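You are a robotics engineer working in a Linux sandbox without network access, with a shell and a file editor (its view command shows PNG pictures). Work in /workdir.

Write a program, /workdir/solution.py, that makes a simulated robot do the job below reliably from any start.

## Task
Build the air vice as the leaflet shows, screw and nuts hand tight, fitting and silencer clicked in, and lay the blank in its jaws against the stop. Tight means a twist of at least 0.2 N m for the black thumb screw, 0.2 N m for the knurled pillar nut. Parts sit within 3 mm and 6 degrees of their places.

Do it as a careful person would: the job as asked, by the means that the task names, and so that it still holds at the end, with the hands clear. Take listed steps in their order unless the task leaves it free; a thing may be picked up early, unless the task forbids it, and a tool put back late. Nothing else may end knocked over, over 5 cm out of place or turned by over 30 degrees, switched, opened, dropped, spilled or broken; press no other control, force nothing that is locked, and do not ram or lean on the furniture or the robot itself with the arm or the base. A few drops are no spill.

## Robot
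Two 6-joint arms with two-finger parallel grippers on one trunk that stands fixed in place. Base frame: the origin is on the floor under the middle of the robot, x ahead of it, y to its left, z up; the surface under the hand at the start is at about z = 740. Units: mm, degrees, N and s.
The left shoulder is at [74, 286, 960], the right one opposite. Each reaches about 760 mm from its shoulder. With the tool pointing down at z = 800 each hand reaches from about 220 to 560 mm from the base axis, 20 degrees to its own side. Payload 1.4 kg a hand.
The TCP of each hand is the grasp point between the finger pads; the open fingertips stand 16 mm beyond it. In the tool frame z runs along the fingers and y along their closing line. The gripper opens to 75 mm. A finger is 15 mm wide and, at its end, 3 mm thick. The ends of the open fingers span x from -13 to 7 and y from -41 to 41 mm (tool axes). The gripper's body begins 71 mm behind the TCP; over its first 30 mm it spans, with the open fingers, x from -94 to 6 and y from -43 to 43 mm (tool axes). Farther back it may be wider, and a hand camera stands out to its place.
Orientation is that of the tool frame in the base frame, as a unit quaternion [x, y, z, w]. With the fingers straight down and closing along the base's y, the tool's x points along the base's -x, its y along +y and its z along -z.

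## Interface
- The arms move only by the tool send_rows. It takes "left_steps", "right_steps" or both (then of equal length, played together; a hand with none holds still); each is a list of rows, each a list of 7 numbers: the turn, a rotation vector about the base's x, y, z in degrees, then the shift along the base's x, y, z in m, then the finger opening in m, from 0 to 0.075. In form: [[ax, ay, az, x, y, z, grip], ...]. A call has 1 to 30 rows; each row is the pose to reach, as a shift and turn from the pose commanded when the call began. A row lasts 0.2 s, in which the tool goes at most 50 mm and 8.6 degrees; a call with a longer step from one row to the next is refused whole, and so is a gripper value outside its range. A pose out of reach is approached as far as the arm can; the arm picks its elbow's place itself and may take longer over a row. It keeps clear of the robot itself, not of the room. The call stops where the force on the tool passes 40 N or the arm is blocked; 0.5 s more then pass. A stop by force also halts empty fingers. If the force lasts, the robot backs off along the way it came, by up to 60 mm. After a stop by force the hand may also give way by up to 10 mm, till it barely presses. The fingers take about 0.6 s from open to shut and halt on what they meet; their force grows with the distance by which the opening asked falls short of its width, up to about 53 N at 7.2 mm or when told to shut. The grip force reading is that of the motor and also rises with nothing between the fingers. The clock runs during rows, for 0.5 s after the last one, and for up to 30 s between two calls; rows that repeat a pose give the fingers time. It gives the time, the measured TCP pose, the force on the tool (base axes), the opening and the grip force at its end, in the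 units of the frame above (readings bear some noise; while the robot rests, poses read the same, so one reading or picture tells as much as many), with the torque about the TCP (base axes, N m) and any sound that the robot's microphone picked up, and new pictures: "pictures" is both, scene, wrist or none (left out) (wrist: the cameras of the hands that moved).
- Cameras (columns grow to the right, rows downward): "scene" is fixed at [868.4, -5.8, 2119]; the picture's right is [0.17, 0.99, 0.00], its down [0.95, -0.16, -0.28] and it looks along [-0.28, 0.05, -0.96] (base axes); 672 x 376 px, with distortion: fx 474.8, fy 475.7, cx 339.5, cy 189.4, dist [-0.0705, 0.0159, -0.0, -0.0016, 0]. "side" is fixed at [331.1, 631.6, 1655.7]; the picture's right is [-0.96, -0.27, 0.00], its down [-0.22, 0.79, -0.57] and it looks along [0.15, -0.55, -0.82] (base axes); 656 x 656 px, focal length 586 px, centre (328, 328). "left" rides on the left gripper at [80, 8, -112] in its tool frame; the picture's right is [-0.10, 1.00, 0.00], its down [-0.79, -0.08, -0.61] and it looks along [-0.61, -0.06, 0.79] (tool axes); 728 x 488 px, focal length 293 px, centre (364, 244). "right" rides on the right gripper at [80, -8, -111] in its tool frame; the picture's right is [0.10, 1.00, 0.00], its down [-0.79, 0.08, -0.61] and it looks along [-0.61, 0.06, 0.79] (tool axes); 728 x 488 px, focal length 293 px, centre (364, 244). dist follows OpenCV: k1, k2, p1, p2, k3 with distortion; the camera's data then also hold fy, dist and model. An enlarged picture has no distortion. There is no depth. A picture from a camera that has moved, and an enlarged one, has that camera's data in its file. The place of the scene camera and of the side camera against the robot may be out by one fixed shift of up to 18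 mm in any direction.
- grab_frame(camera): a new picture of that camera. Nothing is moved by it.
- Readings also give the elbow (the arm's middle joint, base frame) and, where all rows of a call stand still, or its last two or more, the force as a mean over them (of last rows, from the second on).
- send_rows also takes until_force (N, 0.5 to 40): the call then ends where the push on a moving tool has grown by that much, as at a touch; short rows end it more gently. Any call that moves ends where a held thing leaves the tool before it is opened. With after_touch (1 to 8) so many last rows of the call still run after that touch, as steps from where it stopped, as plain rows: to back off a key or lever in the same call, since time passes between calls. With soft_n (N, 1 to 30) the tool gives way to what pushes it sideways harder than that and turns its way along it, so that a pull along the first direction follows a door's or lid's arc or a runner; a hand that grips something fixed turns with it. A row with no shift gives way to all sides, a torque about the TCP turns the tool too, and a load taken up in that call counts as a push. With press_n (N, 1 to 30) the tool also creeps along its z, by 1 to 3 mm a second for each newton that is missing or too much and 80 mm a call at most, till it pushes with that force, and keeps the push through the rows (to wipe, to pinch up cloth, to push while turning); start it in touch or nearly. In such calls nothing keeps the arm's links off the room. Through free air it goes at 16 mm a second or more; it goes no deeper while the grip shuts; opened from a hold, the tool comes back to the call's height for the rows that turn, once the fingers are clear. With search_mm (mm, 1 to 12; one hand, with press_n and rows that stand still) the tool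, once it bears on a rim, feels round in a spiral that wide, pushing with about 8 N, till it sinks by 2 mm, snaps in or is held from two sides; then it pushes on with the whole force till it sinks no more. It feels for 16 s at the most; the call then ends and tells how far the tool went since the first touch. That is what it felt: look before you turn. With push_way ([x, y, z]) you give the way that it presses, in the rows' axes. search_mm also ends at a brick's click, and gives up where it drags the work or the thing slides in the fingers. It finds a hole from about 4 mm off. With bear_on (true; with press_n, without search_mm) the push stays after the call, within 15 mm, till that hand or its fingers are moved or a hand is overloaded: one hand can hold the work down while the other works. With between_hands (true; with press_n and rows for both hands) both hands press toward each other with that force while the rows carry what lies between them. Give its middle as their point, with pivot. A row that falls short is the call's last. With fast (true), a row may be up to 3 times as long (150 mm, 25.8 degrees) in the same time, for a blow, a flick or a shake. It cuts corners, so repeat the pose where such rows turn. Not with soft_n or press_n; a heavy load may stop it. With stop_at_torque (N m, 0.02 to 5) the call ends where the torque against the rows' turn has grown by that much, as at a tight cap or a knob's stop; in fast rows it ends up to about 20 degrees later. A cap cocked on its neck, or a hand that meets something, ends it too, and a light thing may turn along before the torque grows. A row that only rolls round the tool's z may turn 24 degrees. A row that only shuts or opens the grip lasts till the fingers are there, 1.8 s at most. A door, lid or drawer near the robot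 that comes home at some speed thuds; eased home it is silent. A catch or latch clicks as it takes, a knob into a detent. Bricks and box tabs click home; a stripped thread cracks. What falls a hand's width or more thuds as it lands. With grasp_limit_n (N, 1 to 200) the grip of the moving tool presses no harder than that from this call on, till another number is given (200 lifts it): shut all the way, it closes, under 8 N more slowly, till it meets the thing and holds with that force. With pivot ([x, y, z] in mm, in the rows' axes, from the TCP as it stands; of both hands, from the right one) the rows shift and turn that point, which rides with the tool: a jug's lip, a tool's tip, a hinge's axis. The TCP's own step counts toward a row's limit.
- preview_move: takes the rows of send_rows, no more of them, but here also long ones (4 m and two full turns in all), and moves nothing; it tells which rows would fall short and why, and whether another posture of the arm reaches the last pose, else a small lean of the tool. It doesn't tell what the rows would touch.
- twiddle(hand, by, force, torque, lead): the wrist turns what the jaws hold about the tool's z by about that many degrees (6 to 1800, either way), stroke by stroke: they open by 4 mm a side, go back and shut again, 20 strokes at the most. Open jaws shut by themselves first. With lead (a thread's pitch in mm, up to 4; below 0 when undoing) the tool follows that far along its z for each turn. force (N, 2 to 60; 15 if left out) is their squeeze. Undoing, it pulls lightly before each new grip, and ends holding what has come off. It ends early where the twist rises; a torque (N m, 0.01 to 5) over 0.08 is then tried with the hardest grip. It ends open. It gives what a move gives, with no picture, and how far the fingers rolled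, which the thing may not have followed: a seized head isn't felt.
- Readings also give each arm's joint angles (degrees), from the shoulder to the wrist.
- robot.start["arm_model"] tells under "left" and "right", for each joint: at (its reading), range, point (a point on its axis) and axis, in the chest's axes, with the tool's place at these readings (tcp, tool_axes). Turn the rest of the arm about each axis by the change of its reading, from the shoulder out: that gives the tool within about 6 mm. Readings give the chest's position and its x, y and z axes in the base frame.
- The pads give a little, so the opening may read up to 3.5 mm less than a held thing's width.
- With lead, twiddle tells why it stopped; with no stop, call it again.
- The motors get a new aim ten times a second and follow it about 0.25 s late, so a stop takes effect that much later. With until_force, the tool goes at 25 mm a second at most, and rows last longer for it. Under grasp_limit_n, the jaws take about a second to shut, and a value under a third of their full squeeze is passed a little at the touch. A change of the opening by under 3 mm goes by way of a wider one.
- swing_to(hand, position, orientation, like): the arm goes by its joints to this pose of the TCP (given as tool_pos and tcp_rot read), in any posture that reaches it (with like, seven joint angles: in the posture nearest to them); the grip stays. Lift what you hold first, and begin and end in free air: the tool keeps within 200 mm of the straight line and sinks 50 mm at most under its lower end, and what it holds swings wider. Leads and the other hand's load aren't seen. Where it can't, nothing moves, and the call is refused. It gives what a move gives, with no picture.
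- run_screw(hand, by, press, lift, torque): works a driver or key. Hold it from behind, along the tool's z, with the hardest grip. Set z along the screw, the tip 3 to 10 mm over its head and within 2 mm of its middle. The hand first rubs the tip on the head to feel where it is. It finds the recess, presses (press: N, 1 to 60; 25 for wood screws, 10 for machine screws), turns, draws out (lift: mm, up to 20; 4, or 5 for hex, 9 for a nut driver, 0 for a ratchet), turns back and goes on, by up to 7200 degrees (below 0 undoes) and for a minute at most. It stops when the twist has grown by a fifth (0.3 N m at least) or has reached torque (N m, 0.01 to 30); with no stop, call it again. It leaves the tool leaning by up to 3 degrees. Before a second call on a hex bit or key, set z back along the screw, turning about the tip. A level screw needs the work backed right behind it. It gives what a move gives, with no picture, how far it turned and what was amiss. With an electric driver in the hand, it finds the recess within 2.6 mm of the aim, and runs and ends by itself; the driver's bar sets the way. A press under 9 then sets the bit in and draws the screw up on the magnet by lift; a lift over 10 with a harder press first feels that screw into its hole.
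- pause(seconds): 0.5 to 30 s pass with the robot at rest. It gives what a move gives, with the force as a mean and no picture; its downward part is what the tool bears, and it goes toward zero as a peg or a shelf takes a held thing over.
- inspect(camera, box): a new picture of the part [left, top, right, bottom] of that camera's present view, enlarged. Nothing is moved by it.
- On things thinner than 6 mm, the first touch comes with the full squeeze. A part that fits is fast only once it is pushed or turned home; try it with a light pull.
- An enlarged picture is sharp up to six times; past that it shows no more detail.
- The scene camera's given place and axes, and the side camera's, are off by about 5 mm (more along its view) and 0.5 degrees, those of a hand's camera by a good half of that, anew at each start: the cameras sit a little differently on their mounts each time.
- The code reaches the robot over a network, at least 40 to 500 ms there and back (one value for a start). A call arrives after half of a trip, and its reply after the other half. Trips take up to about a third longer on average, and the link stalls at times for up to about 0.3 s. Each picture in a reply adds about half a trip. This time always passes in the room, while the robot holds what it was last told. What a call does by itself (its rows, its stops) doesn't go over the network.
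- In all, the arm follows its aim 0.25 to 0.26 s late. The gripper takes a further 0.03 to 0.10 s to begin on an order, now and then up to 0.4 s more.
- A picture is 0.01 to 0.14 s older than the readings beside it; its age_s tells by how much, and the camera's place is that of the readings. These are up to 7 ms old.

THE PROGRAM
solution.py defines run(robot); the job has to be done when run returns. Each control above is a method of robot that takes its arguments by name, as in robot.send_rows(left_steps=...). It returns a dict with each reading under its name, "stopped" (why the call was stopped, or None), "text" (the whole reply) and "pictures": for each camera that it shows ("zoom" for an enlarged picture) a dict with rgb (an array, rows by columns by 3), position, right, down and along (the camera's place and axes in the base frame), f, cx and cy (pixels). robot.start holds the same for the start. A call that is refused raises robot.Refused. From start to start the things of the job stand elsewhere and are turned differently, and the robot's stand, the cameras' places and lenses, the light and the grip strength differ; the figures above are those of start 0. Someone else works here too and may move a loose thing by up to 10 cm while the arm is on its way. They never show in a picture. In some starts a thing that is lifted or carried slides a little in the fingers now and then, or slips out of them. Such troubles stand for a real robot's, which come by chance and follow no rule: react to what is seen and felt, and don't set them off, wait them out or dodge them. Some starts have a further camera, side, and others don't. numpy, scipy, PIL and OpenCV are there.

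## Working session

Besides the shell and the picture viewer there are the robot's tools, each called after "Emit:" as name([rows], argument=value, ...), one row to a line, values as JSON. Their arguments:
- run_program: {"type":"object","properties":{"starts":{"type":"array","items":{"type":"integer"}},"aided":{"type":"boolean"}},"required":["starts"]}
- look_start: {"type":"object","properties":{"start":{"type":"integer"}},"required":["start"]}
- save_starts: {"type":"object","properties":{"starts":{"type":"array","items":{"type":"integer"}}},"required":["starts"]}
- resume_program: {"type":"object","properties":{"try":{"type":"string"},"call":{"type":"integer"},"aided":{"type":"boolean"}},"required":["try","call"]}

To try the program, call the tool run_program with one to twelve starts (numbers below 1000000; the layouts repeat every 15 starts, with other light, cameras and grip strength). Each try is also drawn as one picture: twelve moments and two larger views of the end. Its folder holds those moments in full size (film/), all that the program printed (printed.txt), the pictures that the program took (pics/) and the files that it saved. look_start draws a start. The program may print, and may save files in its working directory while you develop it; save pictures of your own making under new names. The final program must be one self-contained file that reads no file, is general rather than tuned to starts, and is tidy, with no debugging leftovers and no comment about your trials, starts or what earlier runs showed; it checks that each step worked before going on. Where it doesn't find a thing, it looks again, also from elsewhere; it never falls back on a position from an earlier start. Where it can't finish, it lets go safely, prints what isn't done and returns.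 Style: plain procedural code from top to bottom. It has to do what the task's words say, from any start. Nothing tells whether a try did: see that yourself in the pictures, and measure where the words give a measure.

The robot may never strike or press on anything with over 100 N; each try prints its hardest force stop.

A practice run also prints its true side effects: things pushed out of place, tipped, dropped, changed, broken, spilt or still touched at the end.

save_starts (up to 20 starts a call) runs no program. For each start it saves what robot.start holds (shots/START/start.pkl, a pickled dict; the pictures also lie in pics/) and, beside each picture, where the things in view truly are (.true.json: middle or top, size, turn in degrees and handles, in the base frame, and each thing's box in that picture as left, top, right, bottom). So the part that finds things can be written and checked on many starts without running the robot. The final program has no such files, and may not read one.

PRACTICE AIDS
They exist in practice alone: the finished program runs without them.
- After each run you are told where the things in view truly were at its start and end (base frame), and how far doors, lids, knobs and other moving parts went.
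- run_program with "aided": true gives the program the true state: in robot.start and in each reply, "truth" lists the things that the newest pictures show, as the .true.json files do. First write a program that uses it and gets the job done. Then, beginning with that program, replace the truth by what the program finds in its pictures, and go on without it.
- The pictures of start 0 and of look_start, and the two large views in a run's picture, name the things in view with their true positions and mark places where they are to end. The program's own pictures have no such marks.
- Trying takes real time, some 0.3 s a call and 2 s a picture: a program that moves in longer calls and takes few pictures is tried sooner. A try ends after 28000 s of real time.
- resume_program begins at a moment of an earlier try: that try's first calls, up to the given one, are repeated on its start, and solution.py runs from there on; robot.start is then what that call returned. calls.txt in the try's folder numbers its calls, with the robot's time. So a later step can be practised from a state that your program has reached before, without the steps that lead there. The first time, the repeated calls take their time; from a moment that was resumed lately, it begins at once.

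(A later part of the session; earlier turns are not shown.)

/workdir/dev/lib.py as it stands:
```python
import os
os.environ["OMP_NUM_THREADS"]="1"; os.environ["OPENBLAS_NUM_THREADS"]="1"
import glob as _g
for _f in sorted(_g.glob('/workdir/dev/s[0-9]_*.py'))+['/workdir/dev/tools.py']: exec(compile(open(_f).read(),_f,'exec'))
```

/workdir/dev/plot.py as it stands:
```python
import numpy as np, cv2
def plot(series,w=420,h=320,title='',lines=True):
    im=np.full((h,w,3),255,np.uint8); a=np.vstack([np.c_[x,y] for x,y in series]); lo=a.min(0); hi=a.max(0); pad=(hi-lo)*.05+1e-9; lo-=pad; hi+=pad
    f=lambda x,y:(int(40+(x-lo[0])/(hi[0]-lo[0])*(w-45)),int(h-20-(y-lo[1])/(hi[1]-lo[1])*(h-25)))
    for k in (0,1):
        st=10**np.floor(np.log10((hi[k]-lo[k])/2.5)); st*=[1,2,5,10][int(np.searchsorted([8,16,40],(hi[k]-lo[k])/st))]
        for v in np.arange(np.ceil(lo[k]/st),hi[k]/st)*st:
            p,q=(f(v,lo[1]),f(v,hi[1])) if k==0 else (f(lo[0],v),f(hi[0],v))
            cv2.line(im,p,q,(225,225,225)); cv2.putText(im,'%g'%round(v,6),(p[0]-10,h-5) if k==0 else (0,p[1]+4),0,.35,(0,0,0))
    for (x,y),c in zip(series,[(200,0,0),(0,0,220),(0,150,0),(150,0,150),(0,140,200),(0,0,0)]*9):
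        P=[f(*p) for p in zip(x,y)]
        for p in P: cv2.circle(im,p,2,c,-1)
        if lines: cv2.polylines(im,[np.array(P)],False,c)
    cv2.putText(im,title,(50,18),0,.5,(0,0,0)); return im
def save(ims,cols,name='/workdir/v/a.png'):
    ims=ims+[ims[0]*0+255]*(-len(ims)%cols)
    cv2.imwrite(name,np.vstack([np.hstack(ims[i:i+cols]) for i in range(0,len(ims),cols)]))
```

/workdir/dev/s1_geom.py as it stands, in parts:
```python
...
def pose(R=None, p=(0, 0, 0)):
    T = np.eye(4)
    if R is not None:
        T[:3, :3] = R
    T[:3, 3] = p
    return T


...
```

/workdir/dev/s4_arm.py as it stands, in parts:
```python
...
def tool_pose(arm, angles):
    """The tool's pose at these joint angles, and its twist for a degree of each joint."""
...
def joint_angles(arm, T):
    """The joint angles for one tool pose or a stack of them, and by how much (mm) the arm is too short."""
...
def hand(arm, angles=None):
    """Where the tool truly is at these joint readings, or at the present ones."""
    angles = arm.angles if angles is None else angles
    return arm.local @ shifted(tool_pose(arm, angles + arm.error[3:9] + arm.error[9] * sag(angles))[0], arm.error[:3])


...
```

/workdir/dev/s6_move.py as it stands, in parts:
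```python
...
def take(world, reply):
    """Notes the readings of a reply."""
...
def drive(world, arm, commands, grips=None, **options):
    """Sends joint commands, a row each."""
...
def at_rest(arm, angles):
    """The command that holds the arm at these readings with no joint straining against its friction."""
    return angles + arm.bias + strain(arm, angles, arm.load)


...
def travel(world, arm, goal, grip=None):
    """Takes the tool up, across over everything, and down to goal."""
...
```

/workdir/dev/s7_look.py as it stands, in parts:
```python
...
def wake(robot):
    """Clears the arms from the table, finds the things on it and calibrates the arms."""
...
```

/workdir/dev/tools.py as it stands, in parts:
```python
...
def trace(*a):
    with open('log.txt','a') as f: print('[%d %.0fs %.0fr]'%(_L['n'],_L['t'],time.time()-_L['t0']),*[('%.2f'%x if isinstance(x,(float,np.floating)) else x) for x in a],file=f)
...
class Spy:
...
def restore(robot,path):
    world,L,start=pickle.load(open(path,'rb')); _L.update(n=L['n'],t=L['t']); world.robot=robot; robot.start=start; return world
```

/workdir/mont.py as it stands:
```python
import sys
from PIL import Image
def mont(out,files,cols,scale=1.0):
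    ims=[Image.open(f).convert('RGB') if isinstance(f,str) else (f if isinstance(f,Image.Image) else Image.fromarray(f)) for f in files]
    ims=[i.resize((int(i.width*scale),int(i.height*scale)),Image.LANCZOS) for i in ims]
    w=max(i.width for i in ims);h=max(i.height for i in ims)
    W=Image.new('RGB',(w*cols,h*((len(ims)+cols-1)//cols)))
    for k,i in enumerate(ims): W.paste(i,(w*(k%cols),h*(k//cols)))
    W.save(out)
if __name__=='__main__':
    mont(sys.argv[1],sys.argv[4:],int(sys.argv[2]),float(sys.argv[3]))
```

```bash
cd /workdir/dev && python -c "
from lib import *
D=pickle.load(open('N.pkl','rb'))
for k,v in D.items():
  v=np.array(v); print(k); print(' Fx',v[:,0].round(1)); print(' q2',v[::2,7]); print(' q3',v[::2,8])
"
```

```text
still
 Fx [-6.6 -2.8 -2.6 -2.4 -2.2 -2.1 -2.4 -2.2 -2.1 -2.  -2.2 -2.  -2.  -2.2 -1.7]
 q2 [0.4  0.39 0.41 0.4  0.39 0.39 0.38 0.42]
 q3 [-1.13 -1.14 -1.21 -1.2  -1.22 -1.23 -1.23 -1.29]
ramp
 Fx [-1.4  4.   3.8  3.8  2.6  2.2 -3.5 -4.4 -4.  -3.9 -3.6 -3.6  2.6  3.7  3.8  2.9  3.2  2.7  3.8  4.   3.8  4.4  4.6  8.8  8.8  8.6  8.4  8.4  8.   7.8  7.4  7.2  7.1  7.2  1.8  2.4  1.9  1.6  1.2
 -6.6]
 q2 [0.42 0.48 0.44 0.39 0.38 0.38 0.42 0.42 0.4  0.41 0.41 0.41 0.47 0.45 0.44 0.42 0.35 0.31 0.3  0.3 ]
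 q3 [-1.29 -1.4  -1.34 -1.2  -1.21 -1.22 -1.41 -1.4  -1.33 -1.33 -1.32 -1.31 -0.8  -0.74 -0.72 -0.65 -0.56 -0.46 -0.46 -0.48]
rampfast
 Fx [ -7.   -6.9  -6.6  -0.6  -0.3  -0.6  -0.3  -2.2  -2.4 -10.1  -6.8  -6.6  -6.6  -6.4  -2.6  -2.4  -2.   -2.4   3.2   2.7   2.7   2.6   2.6   2.6   3.6   4.    3.6   3.4   3.3   3.    7.6   5.4   5.3
   5.2   0.5   0.4   0.3   0.5   0.4   0.7]
 q2 [0.22 0.21 0.31 0.31 0.3  0.24 0.23 0.26 0.3  0.28 0.28 0.27 0.27 0.28 0.26 0.31 0.3  0.27 0.24 0.25]
 q3 [-0.35 -0.37 -0.58 -0.6  -0.6  -0.67 -0.7  -0.79 -0.9  -0.91 -0.91 -0.9  -0.9  -0.9  -0.86 -0.51 -0.5  -0.42 -0.42 -0.43]
kick
 Fx [-6.5 -6.5 -0.4 -0.2 -7.7  6.3 -1.1 -1.4 -2.6 -2.9 -2.6 -3.  -4.1 -3.8 -4.2 -4.8 -5.2 -5.3  1.2  0.1]
 q2 [0.19 0.26 0.2  0.25 0.22 0.22 0.18 0.2  0.19 0.22]
 q3 [-0.32 -0.51 -0.38 -0.52 -0.52 -0.5  -0.5  -0.52 -0.54 -0.72]
kickfast
 Fx [ 8.1  1.5  1.2  1.1  1.   0.9  2.1 -6.6 -5.8 -6.2  1.4 -0.1  0.  -0.3 -0.6  6.6 -0.  -1.6 -0.6 -1. ]
 q2 [0.25 0.18 0.17 0.18 0.14 0.2  0.18 0.18 0.18 0.17]
 q3 [-0.78 -0.64 -0.64 -0.65 -0.57 -0.73 -0.67 -0.67 -0.67 -0.66]
```

```bash
cd /workdir/dev && cat > ../solution.py <<'E'
import sys
sys.path.insert(0,'/workdir/dev')
from lib import *
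def run(robot):
    world=restore(Spy(robot),'/workdir/runs/013_start12/ck_wake.pkl'); arm=world.arms[0]
    G=pose(rz(0)@ry(-30)@DOWN,(540,300,860)); travel(world,arm,G); D={}; a=arm.angles
    def rec(tag,rows,**k):
        r=take(world,world.robot.send_rows(left_steps=rows,**k)); D.setdefault(tag,[]).append(np.r_[r.get('left_mean force',r['left_force']),r['left_moment'],arm.angles-a,r['left_tool_pos']])
    for tag,d in (('x',[0,0,0,.0002,0,0]),('y',[0,0,0,0,.0002,0]),('z',[0,0,0,0,0,.0002]),('ry',[0,.05,0,0,0,0])):
        rec('pre',[list(np.array(d)*k)+[.075] for k in (20,40,60,70,75)])
        for i in range(50): rec(tag,[d+[.075]]*3)
    for j in (0,1,3,4):
        arm.sent=tool_pose(arm,arm.angles)[0]; c=arm.angles.copy(); e=np.eye(6)[j]
        drive(world,arm,[c+e*k for k in (1,2,3,3.3)])
        for i in range(40):
            r=drive(world,arm,[c+e*(3.3+.05*i)]*3); D.setdefault('J%d'%(j+1),[]).append(np.r_[r.get('left_mean force',r['left_force']),r['left_moment'],arm.angles-a,r['left_tool_pos']])
    pickle.dump(D,open('/workdir/dev/N.pkl','wb'))
E
```

```text
(no output)
```

Emit:
resume_program(try="013_start12", call=38)

```text
start 12: the program ran to its end; ended at 566 s after 369 calls; force stops 0; side effects: none; picture: runs/016_start12/film.png
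truly, at the start (base frame, mm): short dowel pin middle [400.0, 61.0, 755.0], turned 158.0 degrees; short dowel pin middle [488.0, 35.0, 755.0], turned -15.0 degrees; fixed jaw middle [467.0, 218.0, 756.0], turned 143.0 degrees; sliding jaw middle [564.0, 458.0, 756.0], turned -68.0 degrees; keeper strip middle [432.0, 430.0, 745.0], turned -67.0 degrees; stepped soft jaw middle [541.0, 317.0, 760.0], turned -1.0 degrees; keeper strip middle [746.0, 103.0, 745.0], turned -14.0 degrees; stepped soft jaw middle [688.0, 296.0, 760.0], turned -150.0 degrees; air cylinder middle [638.0, -175.0, 761.0], turned -77.0 degrees; rod guard middle [753.0, -144.0, 758.0], turned 176.0 degrees; orange tipped stop pin middle [457.0, -183.0, 777.0], turned -90.0 degrees; trial blank middle [620.0, -344.0, 750.0], turned -146.0 degrees; black thumb screw middle [508.0, -393.0, 773.0], turned 143.0 degrees; knurled pillar nut middle [490.0, -36.0, 758.0], turned 152.0 degrees; knurled pillar nut middle [513.0, -147.0, 774.0], turned -90.0 degrees; knurled pillar nut middle [492.0, -193.0, 774.0], turned -171.0 degrees
truly, at the end (base frame, mm): short dowel pin middle [400.0, 61.0, 755.0], turned 158.0 degrees; short dowel pin middle [488.0, 35.0, 755.0], turned -15.0 degrees; fixed jaw middle [467.0, 218.0, 756.0], turned 143.0 degrees; sliding jaw middle [564.0, 458.0, 756.0], turned -68.0 degrees; keeper strip middle [432.0, 430.0, 745.0], turned -67.0 degrees; stepped soft jaw middle [541.0, 317.0, 760.0], turned -1.0 degrees; keeper strip middle [746.0, 103.0, 745.0], turned -14.0 degrees; stepped soft jaw middle [688.0, 296.0, 760.0], turned -150.0 degrees; air cylinder middle [638.0, -175.0, 761.0], turned -77.0 degrees; rod guard middle [753.0, -144.0, 758.0], turned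 176.0 degrees; orange tipped stop pin middle [457.0, -183.0, 777.0], turned -90.0 degrees; trial blank middle [620.0, -344.0, 750.0], turned -146.0 degrees; black thumb screw middle [508.0, -393.0, 773.0], turned 143.0 degrees; knurled pillar nut middle [490.0, -36.0, 758.0], turned 152.0 degrees; knurled pillar nut middle [513.0, -147.0, 774.0], turned -90.0 degrees; knurled pillar nut middle [492.0, -193.0, 774.0], turned -171.0 degrees
```

```bash
cd /workdir/dev && python -c "
from lib import *
from plot import *
D=pickle.load(open('N.pkl','rb')); ims=[]
for k,v in D.items():
  if k=='pre': continue
  v=np.array(v); n=np.arange(len(v))
  ims.append(plot([(n,v[:,12+j]-v[0,12+j]) for j in range(3)],400,250,k+' pos')); ims.append(plot([(n,v[:,j]) for j in range(3)],400,250,k+' force'))
save(ims,4)
"
```

```text
(no output)
```

View /workdir/v/a.png

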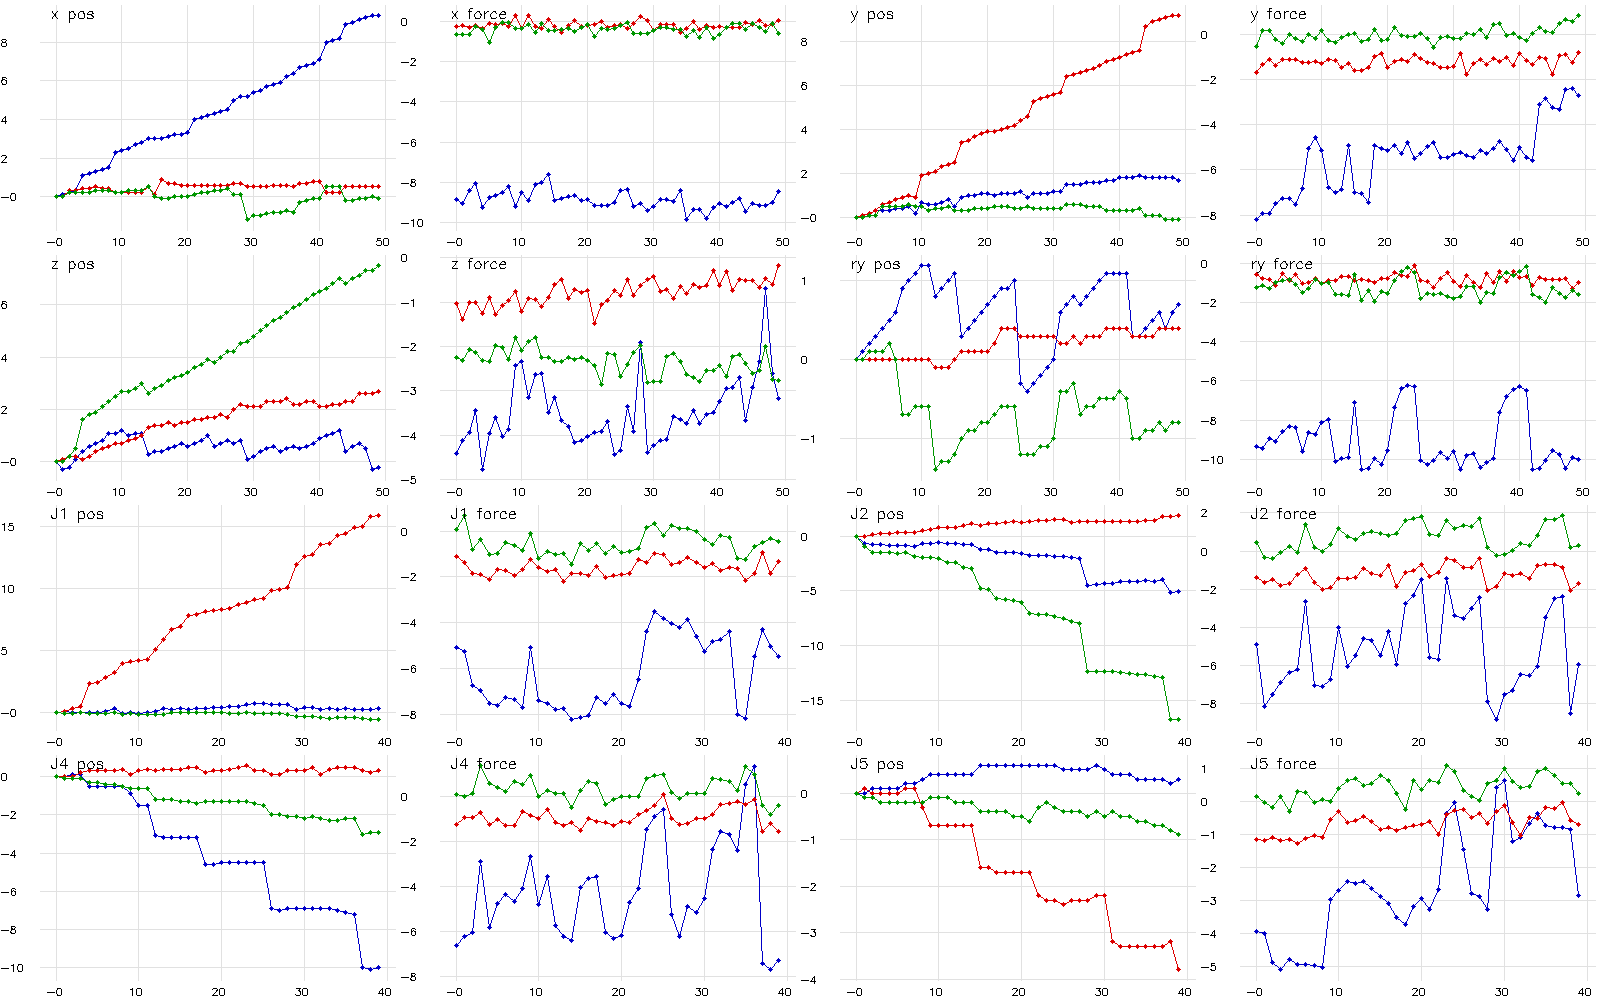

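```bash
cd /workdir/dev
cat > ../solution.py <<'E'
import sys
sys.path.insert(0,'/workdir/dev')
from lib import *
def run(robot):
    world=restore(Spy(robot),'/workdir/runs/013_start12/ck_wake.pkl'); arm=world.arms[0]
    G=pose(rz(0)@ry(-30)@DOWN,(540,300,860)); travel(world,arm,G); D={}; a=arm.angles
    def log(tag,r): take(world,r); D.setdefault(tag,[]).append(np.r_[r.get('left_mean force',r['left_force']),r['left_moment'],arm.angles-a,r['left_tool_pos']])
    def rec(tag,rows,**k): log(tag,world.robot.send_rows(left_steps=rows,**k))
    for name,k in (('soft',dict(soft_n=30)),('until',dict(until_force=40)),('torque',dict(stop_at_torque=5))):
      for tag,d in (('x',[0,0,0,.0002,0,0]),('y',[0,0,0.001,0,.0002,0])):
        try:
          rec('pre',[list(np.array(d)*k)+[.075] for k in (20,40,60,70,75)],**k)
          for i in range(30): rec(name+tag,[d+[.075]]*3,**k)
        except robot.Refused as e: print(name,e)
      trace(name,world.reply['text'][:200])
    for i in range(30): log('swing',world.robot.swing_to(hand='left',position=[540,300-.2*i,860],orientation=Rotation.from_matrix(G[:3,:3]).as_quat().tolist()))
    trace('swing')
    pickle.dump(D,open('/workdir/dev/N.pkl','wb'))
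E
cat > p1.py <<'E'
from lib import *
from plot import *
D=pickle.load(open('N.pkl','rb')); ims=[]
for k,v in D.items():
  if k=='pre': continue
  v=np.array(v); n=np.arange(len(v))
  ims.append(plot([(n,v[:,12+j]-v[0,12+j]) for j in range(3)],300,180,k+' pos')); ims.append(plot([(n,v[:,j]) for j in range(3)],300,180,k+' force'))
save(ims,4)
E
```

```text
(no output)
```

Emit:
resume_program(try="013_start12", call=38)

```text
start 12: the program ran to its end; ended at 359 s after 217 calls; force stops 0; side effects: none; picture: runs/017_start12/film.png
truly, at the start (base frame, mm): short dowel pin middle [400.0, 61.0, 755.0], turned 158.0 degrees; short dowel pin middle [488.0, 35.0, 755.0], turned -15.0 degrees; fixed jaw middle [467.0, 218.0, 756.0], turned 143.0 degrees; sliding jaw middle [564.0, 458.0, 756.0], turned -68.0 degrees; keeper strip middle [432.0, 430.0, 745.0], turned -67.0 degrees; stepped soft jaw middle [541.0, 317.0, 760.0], turned -1.0 degrees; keeper strip middle [746.0, 103.0, 745.0], turned -14.0 degrees; stepped soft jaw middle [688.0, 296.0, 760.0], turned -150.0 degrees; air cylinder middle [638.0, -175.0, 761.0], turned -77.0 degrees; rod guard middle [753.0, -144.0, 758.0], turned 176.0 degrees; orange tipped stop pin middle [457.0, -183.0, 777.0], turned -90.0 degrees; trial blank middle [620.0, -344.0, 750.0], turned -146.0 degrees; black thumb screw middle [508.0, -393.0, 773.0], turned 143.0 degrees; knurled pillar nut middle [490.0, -36.0, 758.0], turned 152.0 degrees; knurled pillar nut middle [513.0, -147.0, 774.0], turned -90.0 degrees; knurled pillar nut middle [492.0, -193.0, 774.0], turned -171.0 degrees
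truly, at the end (base frame, mm): short dowel pin middle [400.0, 61.0, 755.0], turned 158.0 degrees; short dowel pin middle [488.0, 35.0, 755.0], turned -15.0 degrees; fixed jaw middle [467.0, 218.0, 756.0], turned 143.0 degrees; sliding jaw middle [564.0, 458.0, 756.0], turned -68.0 degrees; keeper strip middle [432.0, 430.0, 745.0], turned -67.0 degrees; stepped soft jaw middle [541.0, 317.0, 760.0], turned -1.0 degrees; keeper strip middle [746.0, 103.0, 745.0], turned -14.0 degrees; stepped soft jaw middle [688.0, 296.0, 760.0], turned -150.0 degrees; air cylinder middle [638.0, -175.0, 761.0], turned -77.0 degrees; rod guard middle [753.0, -144.0, 758.0], turned 176.0 degrees; orange tipped stop pin middle [457.0, -183.0, 777.0], turned -90.0 degrees; trial blank middle [620.0, -344.0, 750.0], turned -146.0 degrees; black thumb screw middle [508.0, -393.0, 773.0], turned 143.0 degrees; knurled pillar nut middle [490.0, -36.0, 758.0], turned 152.0 degrees; knurled pillar nut middle [513.0, -147.0, 774.0], turned -90.0 degrees; knurled pillar nut middle [492.0, -193.0, 774.0], turned -171.0 degrees
```

```bash
cd /workdir/dev && python p1.py; grep '^\[' ../runs/017*/log.txt
```

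```text
[101 172s 33r] soft time_s: 172.1
[163 252s 63r] until time_s: 252.3
[225 332s 91r] torque time_s: 332.4
[255 359s 101r] swing
```

View /workdir/v/a.png

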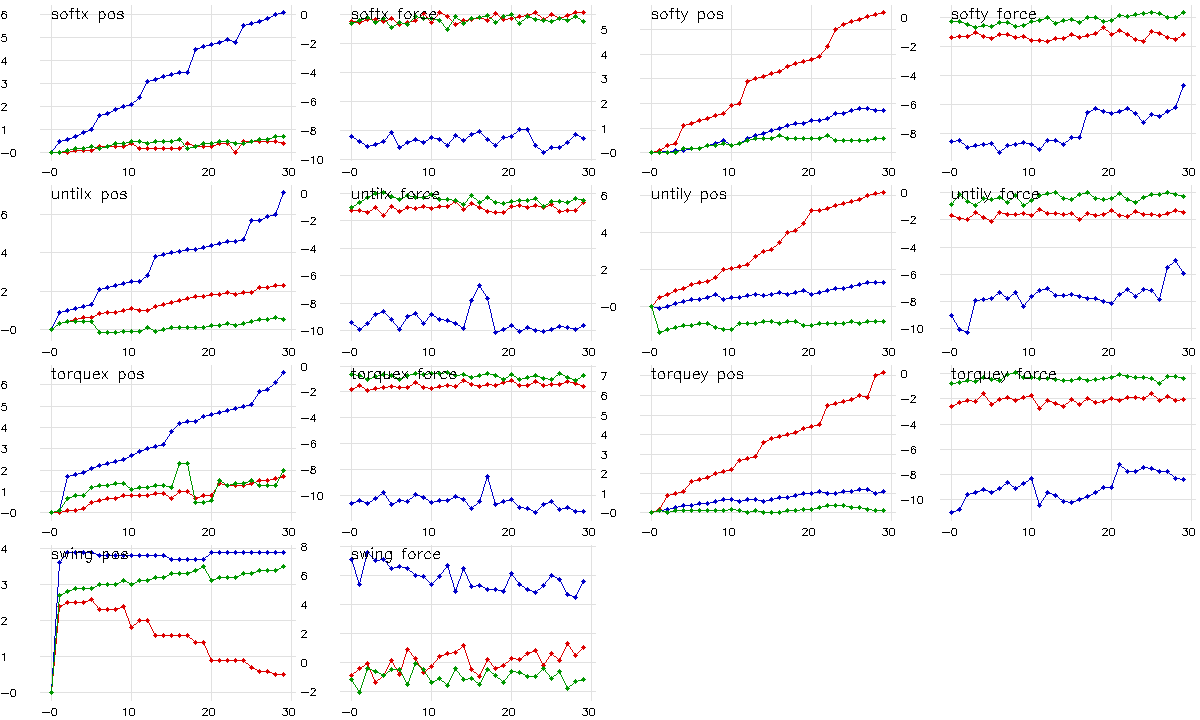

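```bash
cd /workdir/dev && cat > ../solution.py <<'E'
import sys
sys.path.insert(0,'/workdir/dev')
from lib import *
def run(robot):
    world=restore(Spy(robot),'/workdir/runs/013_start12/ck_wake.pkl'); arm=world.arms[0]; rng=np.random.default_rng(0)
    for r,yaw,tilt in ((380,0,0),(450,60,10),(540,0,30),(590,-20,35),(620,10,40),(635,0,40),(505,80,0),(300,-60,-20)):
        G=pose(rz(yaw)@ry(-tilt)@DOWN,(60+r,300,850))
        a=joint_angles(arm,G)[0]; G=hand(arm,a); travel(world,arm,G); arm.bias=np.array([0,-.2,-.2,0,0,0]); J=tool_pose(arm,a)[1]
        for size,n in ((1,2),(2,3)):
            d=np.array([.4,0,-1.5,0,0,1.])*size; d[[1,3,4]]=np.linalg.solve(J[:3][:,[1,3,4]],-J[:3]@d)
            lead=np.sign(d)*FRICTION*1.1; c=np.zeros(6); out=[]
            for i in range(5):
                drive(world,arm,[at_rest(arm,a+c-d)-lead]*2+[at_rest(arm,a+c-d*(1-(k+1)/n))+lead for k in range(n)]+[at_rest(arm,a+c)+lead,at_rest(arm,a+c)])
                e=arm.angles-a; out.append((J[:3]@e).round(1)); c-=e*(1 if i==0 else .6)
            trace(round(a[2]),size,d.round(1) if size==1 else c.round(1),*out)
E
```

```text
(no output)
```

Emit:
resume_program(try="013_start12", call=38)

```text
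start 12: the program ran to its end; ended at 270 s after 88 calls; force stops 0; side effects: none; picture: runs/018_start12/film.png
truly, at the start (base frame, mm): short dowel pin middle [400.0, 61.0, 755.0], turned 158.0 degrees; short dowel pin middle [488.0, 35.0, 755.0], turned -15.0 degrees; fixed jaw middle [467.0, 218.0, 756.0], turned 143.0 degrees; sliding jaw middle [564.0, 458.0, 756.0], turned -68.0 degrees; keeper strip middle [432.0, 430.0, 745.0], turned -67.0 degrees; stepped soft jaw middle [541.0, 317.0, 760.0], turned -1.0 degrees; keeper strip middle [746.0, 103.0, 745.0], turned -14.0 degrees; stepped soft jaw middle [688.0, 296.0, 760.0], turned -150.0 degrees; air cylinder middle [638.0, -175.0, 761.0], turned -77.0 degrees; rod guard middle [753.0, -144.0, 758.0], turned 176.0 degrees; orange tipped stop pin middle [457.0, -183.0, 777.0], turned -90.0 degrees; trial blank middle [620.0, -344.0, 750.0], turned -146.0 degrees; black thumb screw middle [508.0, -393.0, 773.0], turned 143.0 degrees; knurled pillar nut middle [490.0, -36.0, 758.0], turned 152.0 degrees; knurled pillar nut middle [513.0, -147.0, 774.0], turned -90.0 degrees; knurled pillar nut middle [492.0, -193.0, 774.0], turned -171.0 degrees
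truly, at the end (base frame, mm): short dowel pin middle [400.0, 61.0, 755.0], turned 158.0 degrees; short dowel pin middle [488.0, 35.0, 755.0], turned -15.0 degrees; fixed jaw middle [467.0, 218.0, 756.0], turned 143.0 degrees; sliding jaw middle [564.0, 458.0, 756.0], turned -68.0 degrees; keeper strip middle [432.0, 430.0, 745.0], turned -67.0 degrees; stepped soft jaw middle [541.0, 317.0, 760.0], turned -1.0 degrees; keeper strip middle [746.0, 103.0, 745.0], turned -14.0 degrees; stepped soft jaw middle [617.0, 298.0, 760.0], turned -176.0 degrees; air cylinder middle [638.0, -175.0, 761.0], turned -77.0 degrees; rod guard middle [753.0, -144.0, 758.0], turned 176.0 degrees; orange tipped stop pin middle [457.0, -183.0, 777.0], turned -90.0 degrees; trial blank middle [620.0, -344.0, 750.0], turned -146.0 degrees; black thumb screw middle [508.0, -393.0, 773.0], turned 143.0 degrees; knurled pillar nut middle [490.0, -36.0, 758.0], turned 152.0 degrees; knurled pillar nut middle [513.0, -147.0, 774.0], turned -90.0 degrees; knurled pillar nut middle [492.0, -193.0, 774.0], turned -171.0 degrees
```

```bash
cd /workdir/dev && cat > L <<'E'
#!/bin/bash
# last run's log
cd /workdir/runs; d=$(ls -d [0-9]*_start${1:-*} | tail -1); echo $d; sed 's/  */ /g; s/\[ /[/g' $d/log.txt | cut -c1-${W:-200}
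E
chmod +x L; ./L
```

```text
018_start12
[44 101s 4r] 83 1 [0.4 1. -1.5 1.5 1.2 1. ] [2.3 -1.1 1.7] [-0.2 0.1 0.5] [-0.3 0.6 0.2] [-0.2 0.8 -0. ] [0.4 0. -1. ]
[49 111s 8r] 83 2 [0.1 0.1 0.2 -0.1 -0. 0. ] [1.2 -0.6 1.2] [-0.8 -0.1 -0.4] [0.6 -0.4 0.7] [-0.5 0.3 -0.1] [0.2 0.4 -0.1]
[55 123s 13r] 72 1 [0.4 0.9 -1.5 1.3 1.2 1. ] [4.1 -1.2 4.4] [-2.4 -0.1 -1.9] [-1.5 0.9 0.3] [0.7 0.4 0.2] [-0.7 0.8 -0.6]
[60 134s 16r] 72 2 [0. 0. 0.5 -0.4 0. 0.2] [0.8 -0.2 1.9] [-0.1 -0.3 -1.4] [-0.2 0.1 1.2] [0.2 -0.3 -0.1] [0.8 0.3 1.3]
[66 145s 21r] 71 1 [0.4 0.7 -1.5 1.6 1.6 1. ] [2.4 -0.4 4.3] [-0.9 -0.4 -0.5] [2.3 0.4 2.5] [0.5 0.2 -0.3] [0.5 -0. 1. ]
[71 156s 24r] 71 2 [0. 0.3 0.2 0.1 0.2 0.2] [2.6 -0.1 2.9] [-0.6 0.2 1. ] [-0.4 -0.4 0.8] [-1.1 0.8 -0.7] [0.5 -0.6 -0.1]
[77 167s 28r] 52 1 [0.4 0.7 -1.5 1.3 1.7 1. ] [4. -1.2 6.4] [-1.5 -0.1 -1.9] [-1.2 1.5 -1. ] [1.2 -0.8 2.4] [0.7 0.7 1.3]
[82 178s 32r] 52 2 [0.1 0.2 0.5 -0.2 0.2 0.1] [1. -0.3 4.1] [1.1 0.6 1.8] [-0.6 0.7 -1.3] [-0.5 0. 0.1] [0.7 -0.7 -0.4]
[88 190s 36r] 49 1 [0.4 0.6 -1.5 1.4 1.8 1. ] [0.9 -0.4 0.6] [3.8 -0.5 8. ] [0.1 -0.1 1.4] [-3. 0.5 -4.8] [0.3 -0.5 1.4]
[93 200s 40r] 49 2 [0. 0.2 0.7 -0.3 0.1 0.1] [2.4 -0.1 7.1] [-1.4 -0.5 -3.9] [0.7 0.7 1.3] [-0.4 -0.6 -1.4] [0.7 0.3 1.7]
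[99 212s 45r] 38 1 [0.4 0.7 -1.5 1.2 1.8 1. ] [-0.1 -1. -0.7] [1.5 0.4 7.6] [3.2 -0.1 3.6] [-3.3 -0.4 -8.6] [2.7 0.7 7.8]
[104 222s 48r] 38 2 [0. 0.1 -0. 0.1 0.2 0.2] [-0.5 0.1 0.6] [2.9 -0.4 6. ] [-2.1 0.3 -5.9] [0.7 -0.5 2.3] [-0.2 0.3 -1.6]
[110 236s 53r] 30 1 [0.4 0.9 -1.5 0.8 1.3 1. ] [8.6 0.3 -9.2] [14.2 0.9 4.5] [9.7 1.2 -2. ] [6.3 -0.3 3.1] [-3.2 -1. -5. ]
[115 246s 57r] 30 2 [0. 2.5 -4.9 9.4 0. 0.1] [12.9 0. 1. ] [14.2 1.3 3.1] [17.4 2.6 3.5] [-9.4 -0.8 -10.7] [-0.1 0.2 0.2]
[121 259s 62r] 102 1 [0.4 1.1 -1.5 1.8 1. 1. ] [2.4 -1.9 1.2] [-0.3 1. -0.5] [-0.8 0.5 -0.7] [1.4 -0.3 -0.1] [-0.9 -0.2 0.2]
[126 270s 65r] 102 2 [0.1 0.1 0.1 0.3 -0. 0.1] [1.2 -0.5 0.2] [0.8 -1. 1.1] [0.5 -0.2 -0.7] [-0.2 -0. -0.1] [-0.4 -0.1 0. ]
```

```bash
cd /workdir && ls dev && wc -l dev/s*.py dev/lib.py dev/tools.py
```

```text
B.pkl
B2.pkl
J.pkl
L
N.pkl
O.pkl
O2.pkl
TOPS.pkl
V.pkl
W0.pkl
W1.pkl
W10.pkl
W11.pkl
W2.pkl
W3.pkl
W4.pkl
W5.pkl
W6.pkl
W7.pkl
W8.pkl
W9.pkl
__pycache__
a.txt
b.txt
b1.py
b2.py
b3.py
b4.py
c1.py
d1.py
d2.py
d3.py
d4.py
dims.json
exp.py
f1.py
f2.py
f3.py
g1.py
g2.py
g3.py
kin.py
lib.py
o1.py
ortho.py
p1.py
plib.py
plot.py
pmodels.py
reach.py
s1_geom.py
s2_shapes.py
s3_vision.py
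s4_arm.py
s5_find.py
s6_move.py
s7_look.py
t.py
tools.py
  197 dev/s1_geom.py
   56 dev/s2_shapes.py
  250 dev/s3_vision.py
   71 dev/s4_arm.py
  212 dev/s5_find.py
  179 dev/s6_move.py
  185 dev/s7_look.py
    4 dev/lib.py
   81 dev/tools.py
 1235 total
```

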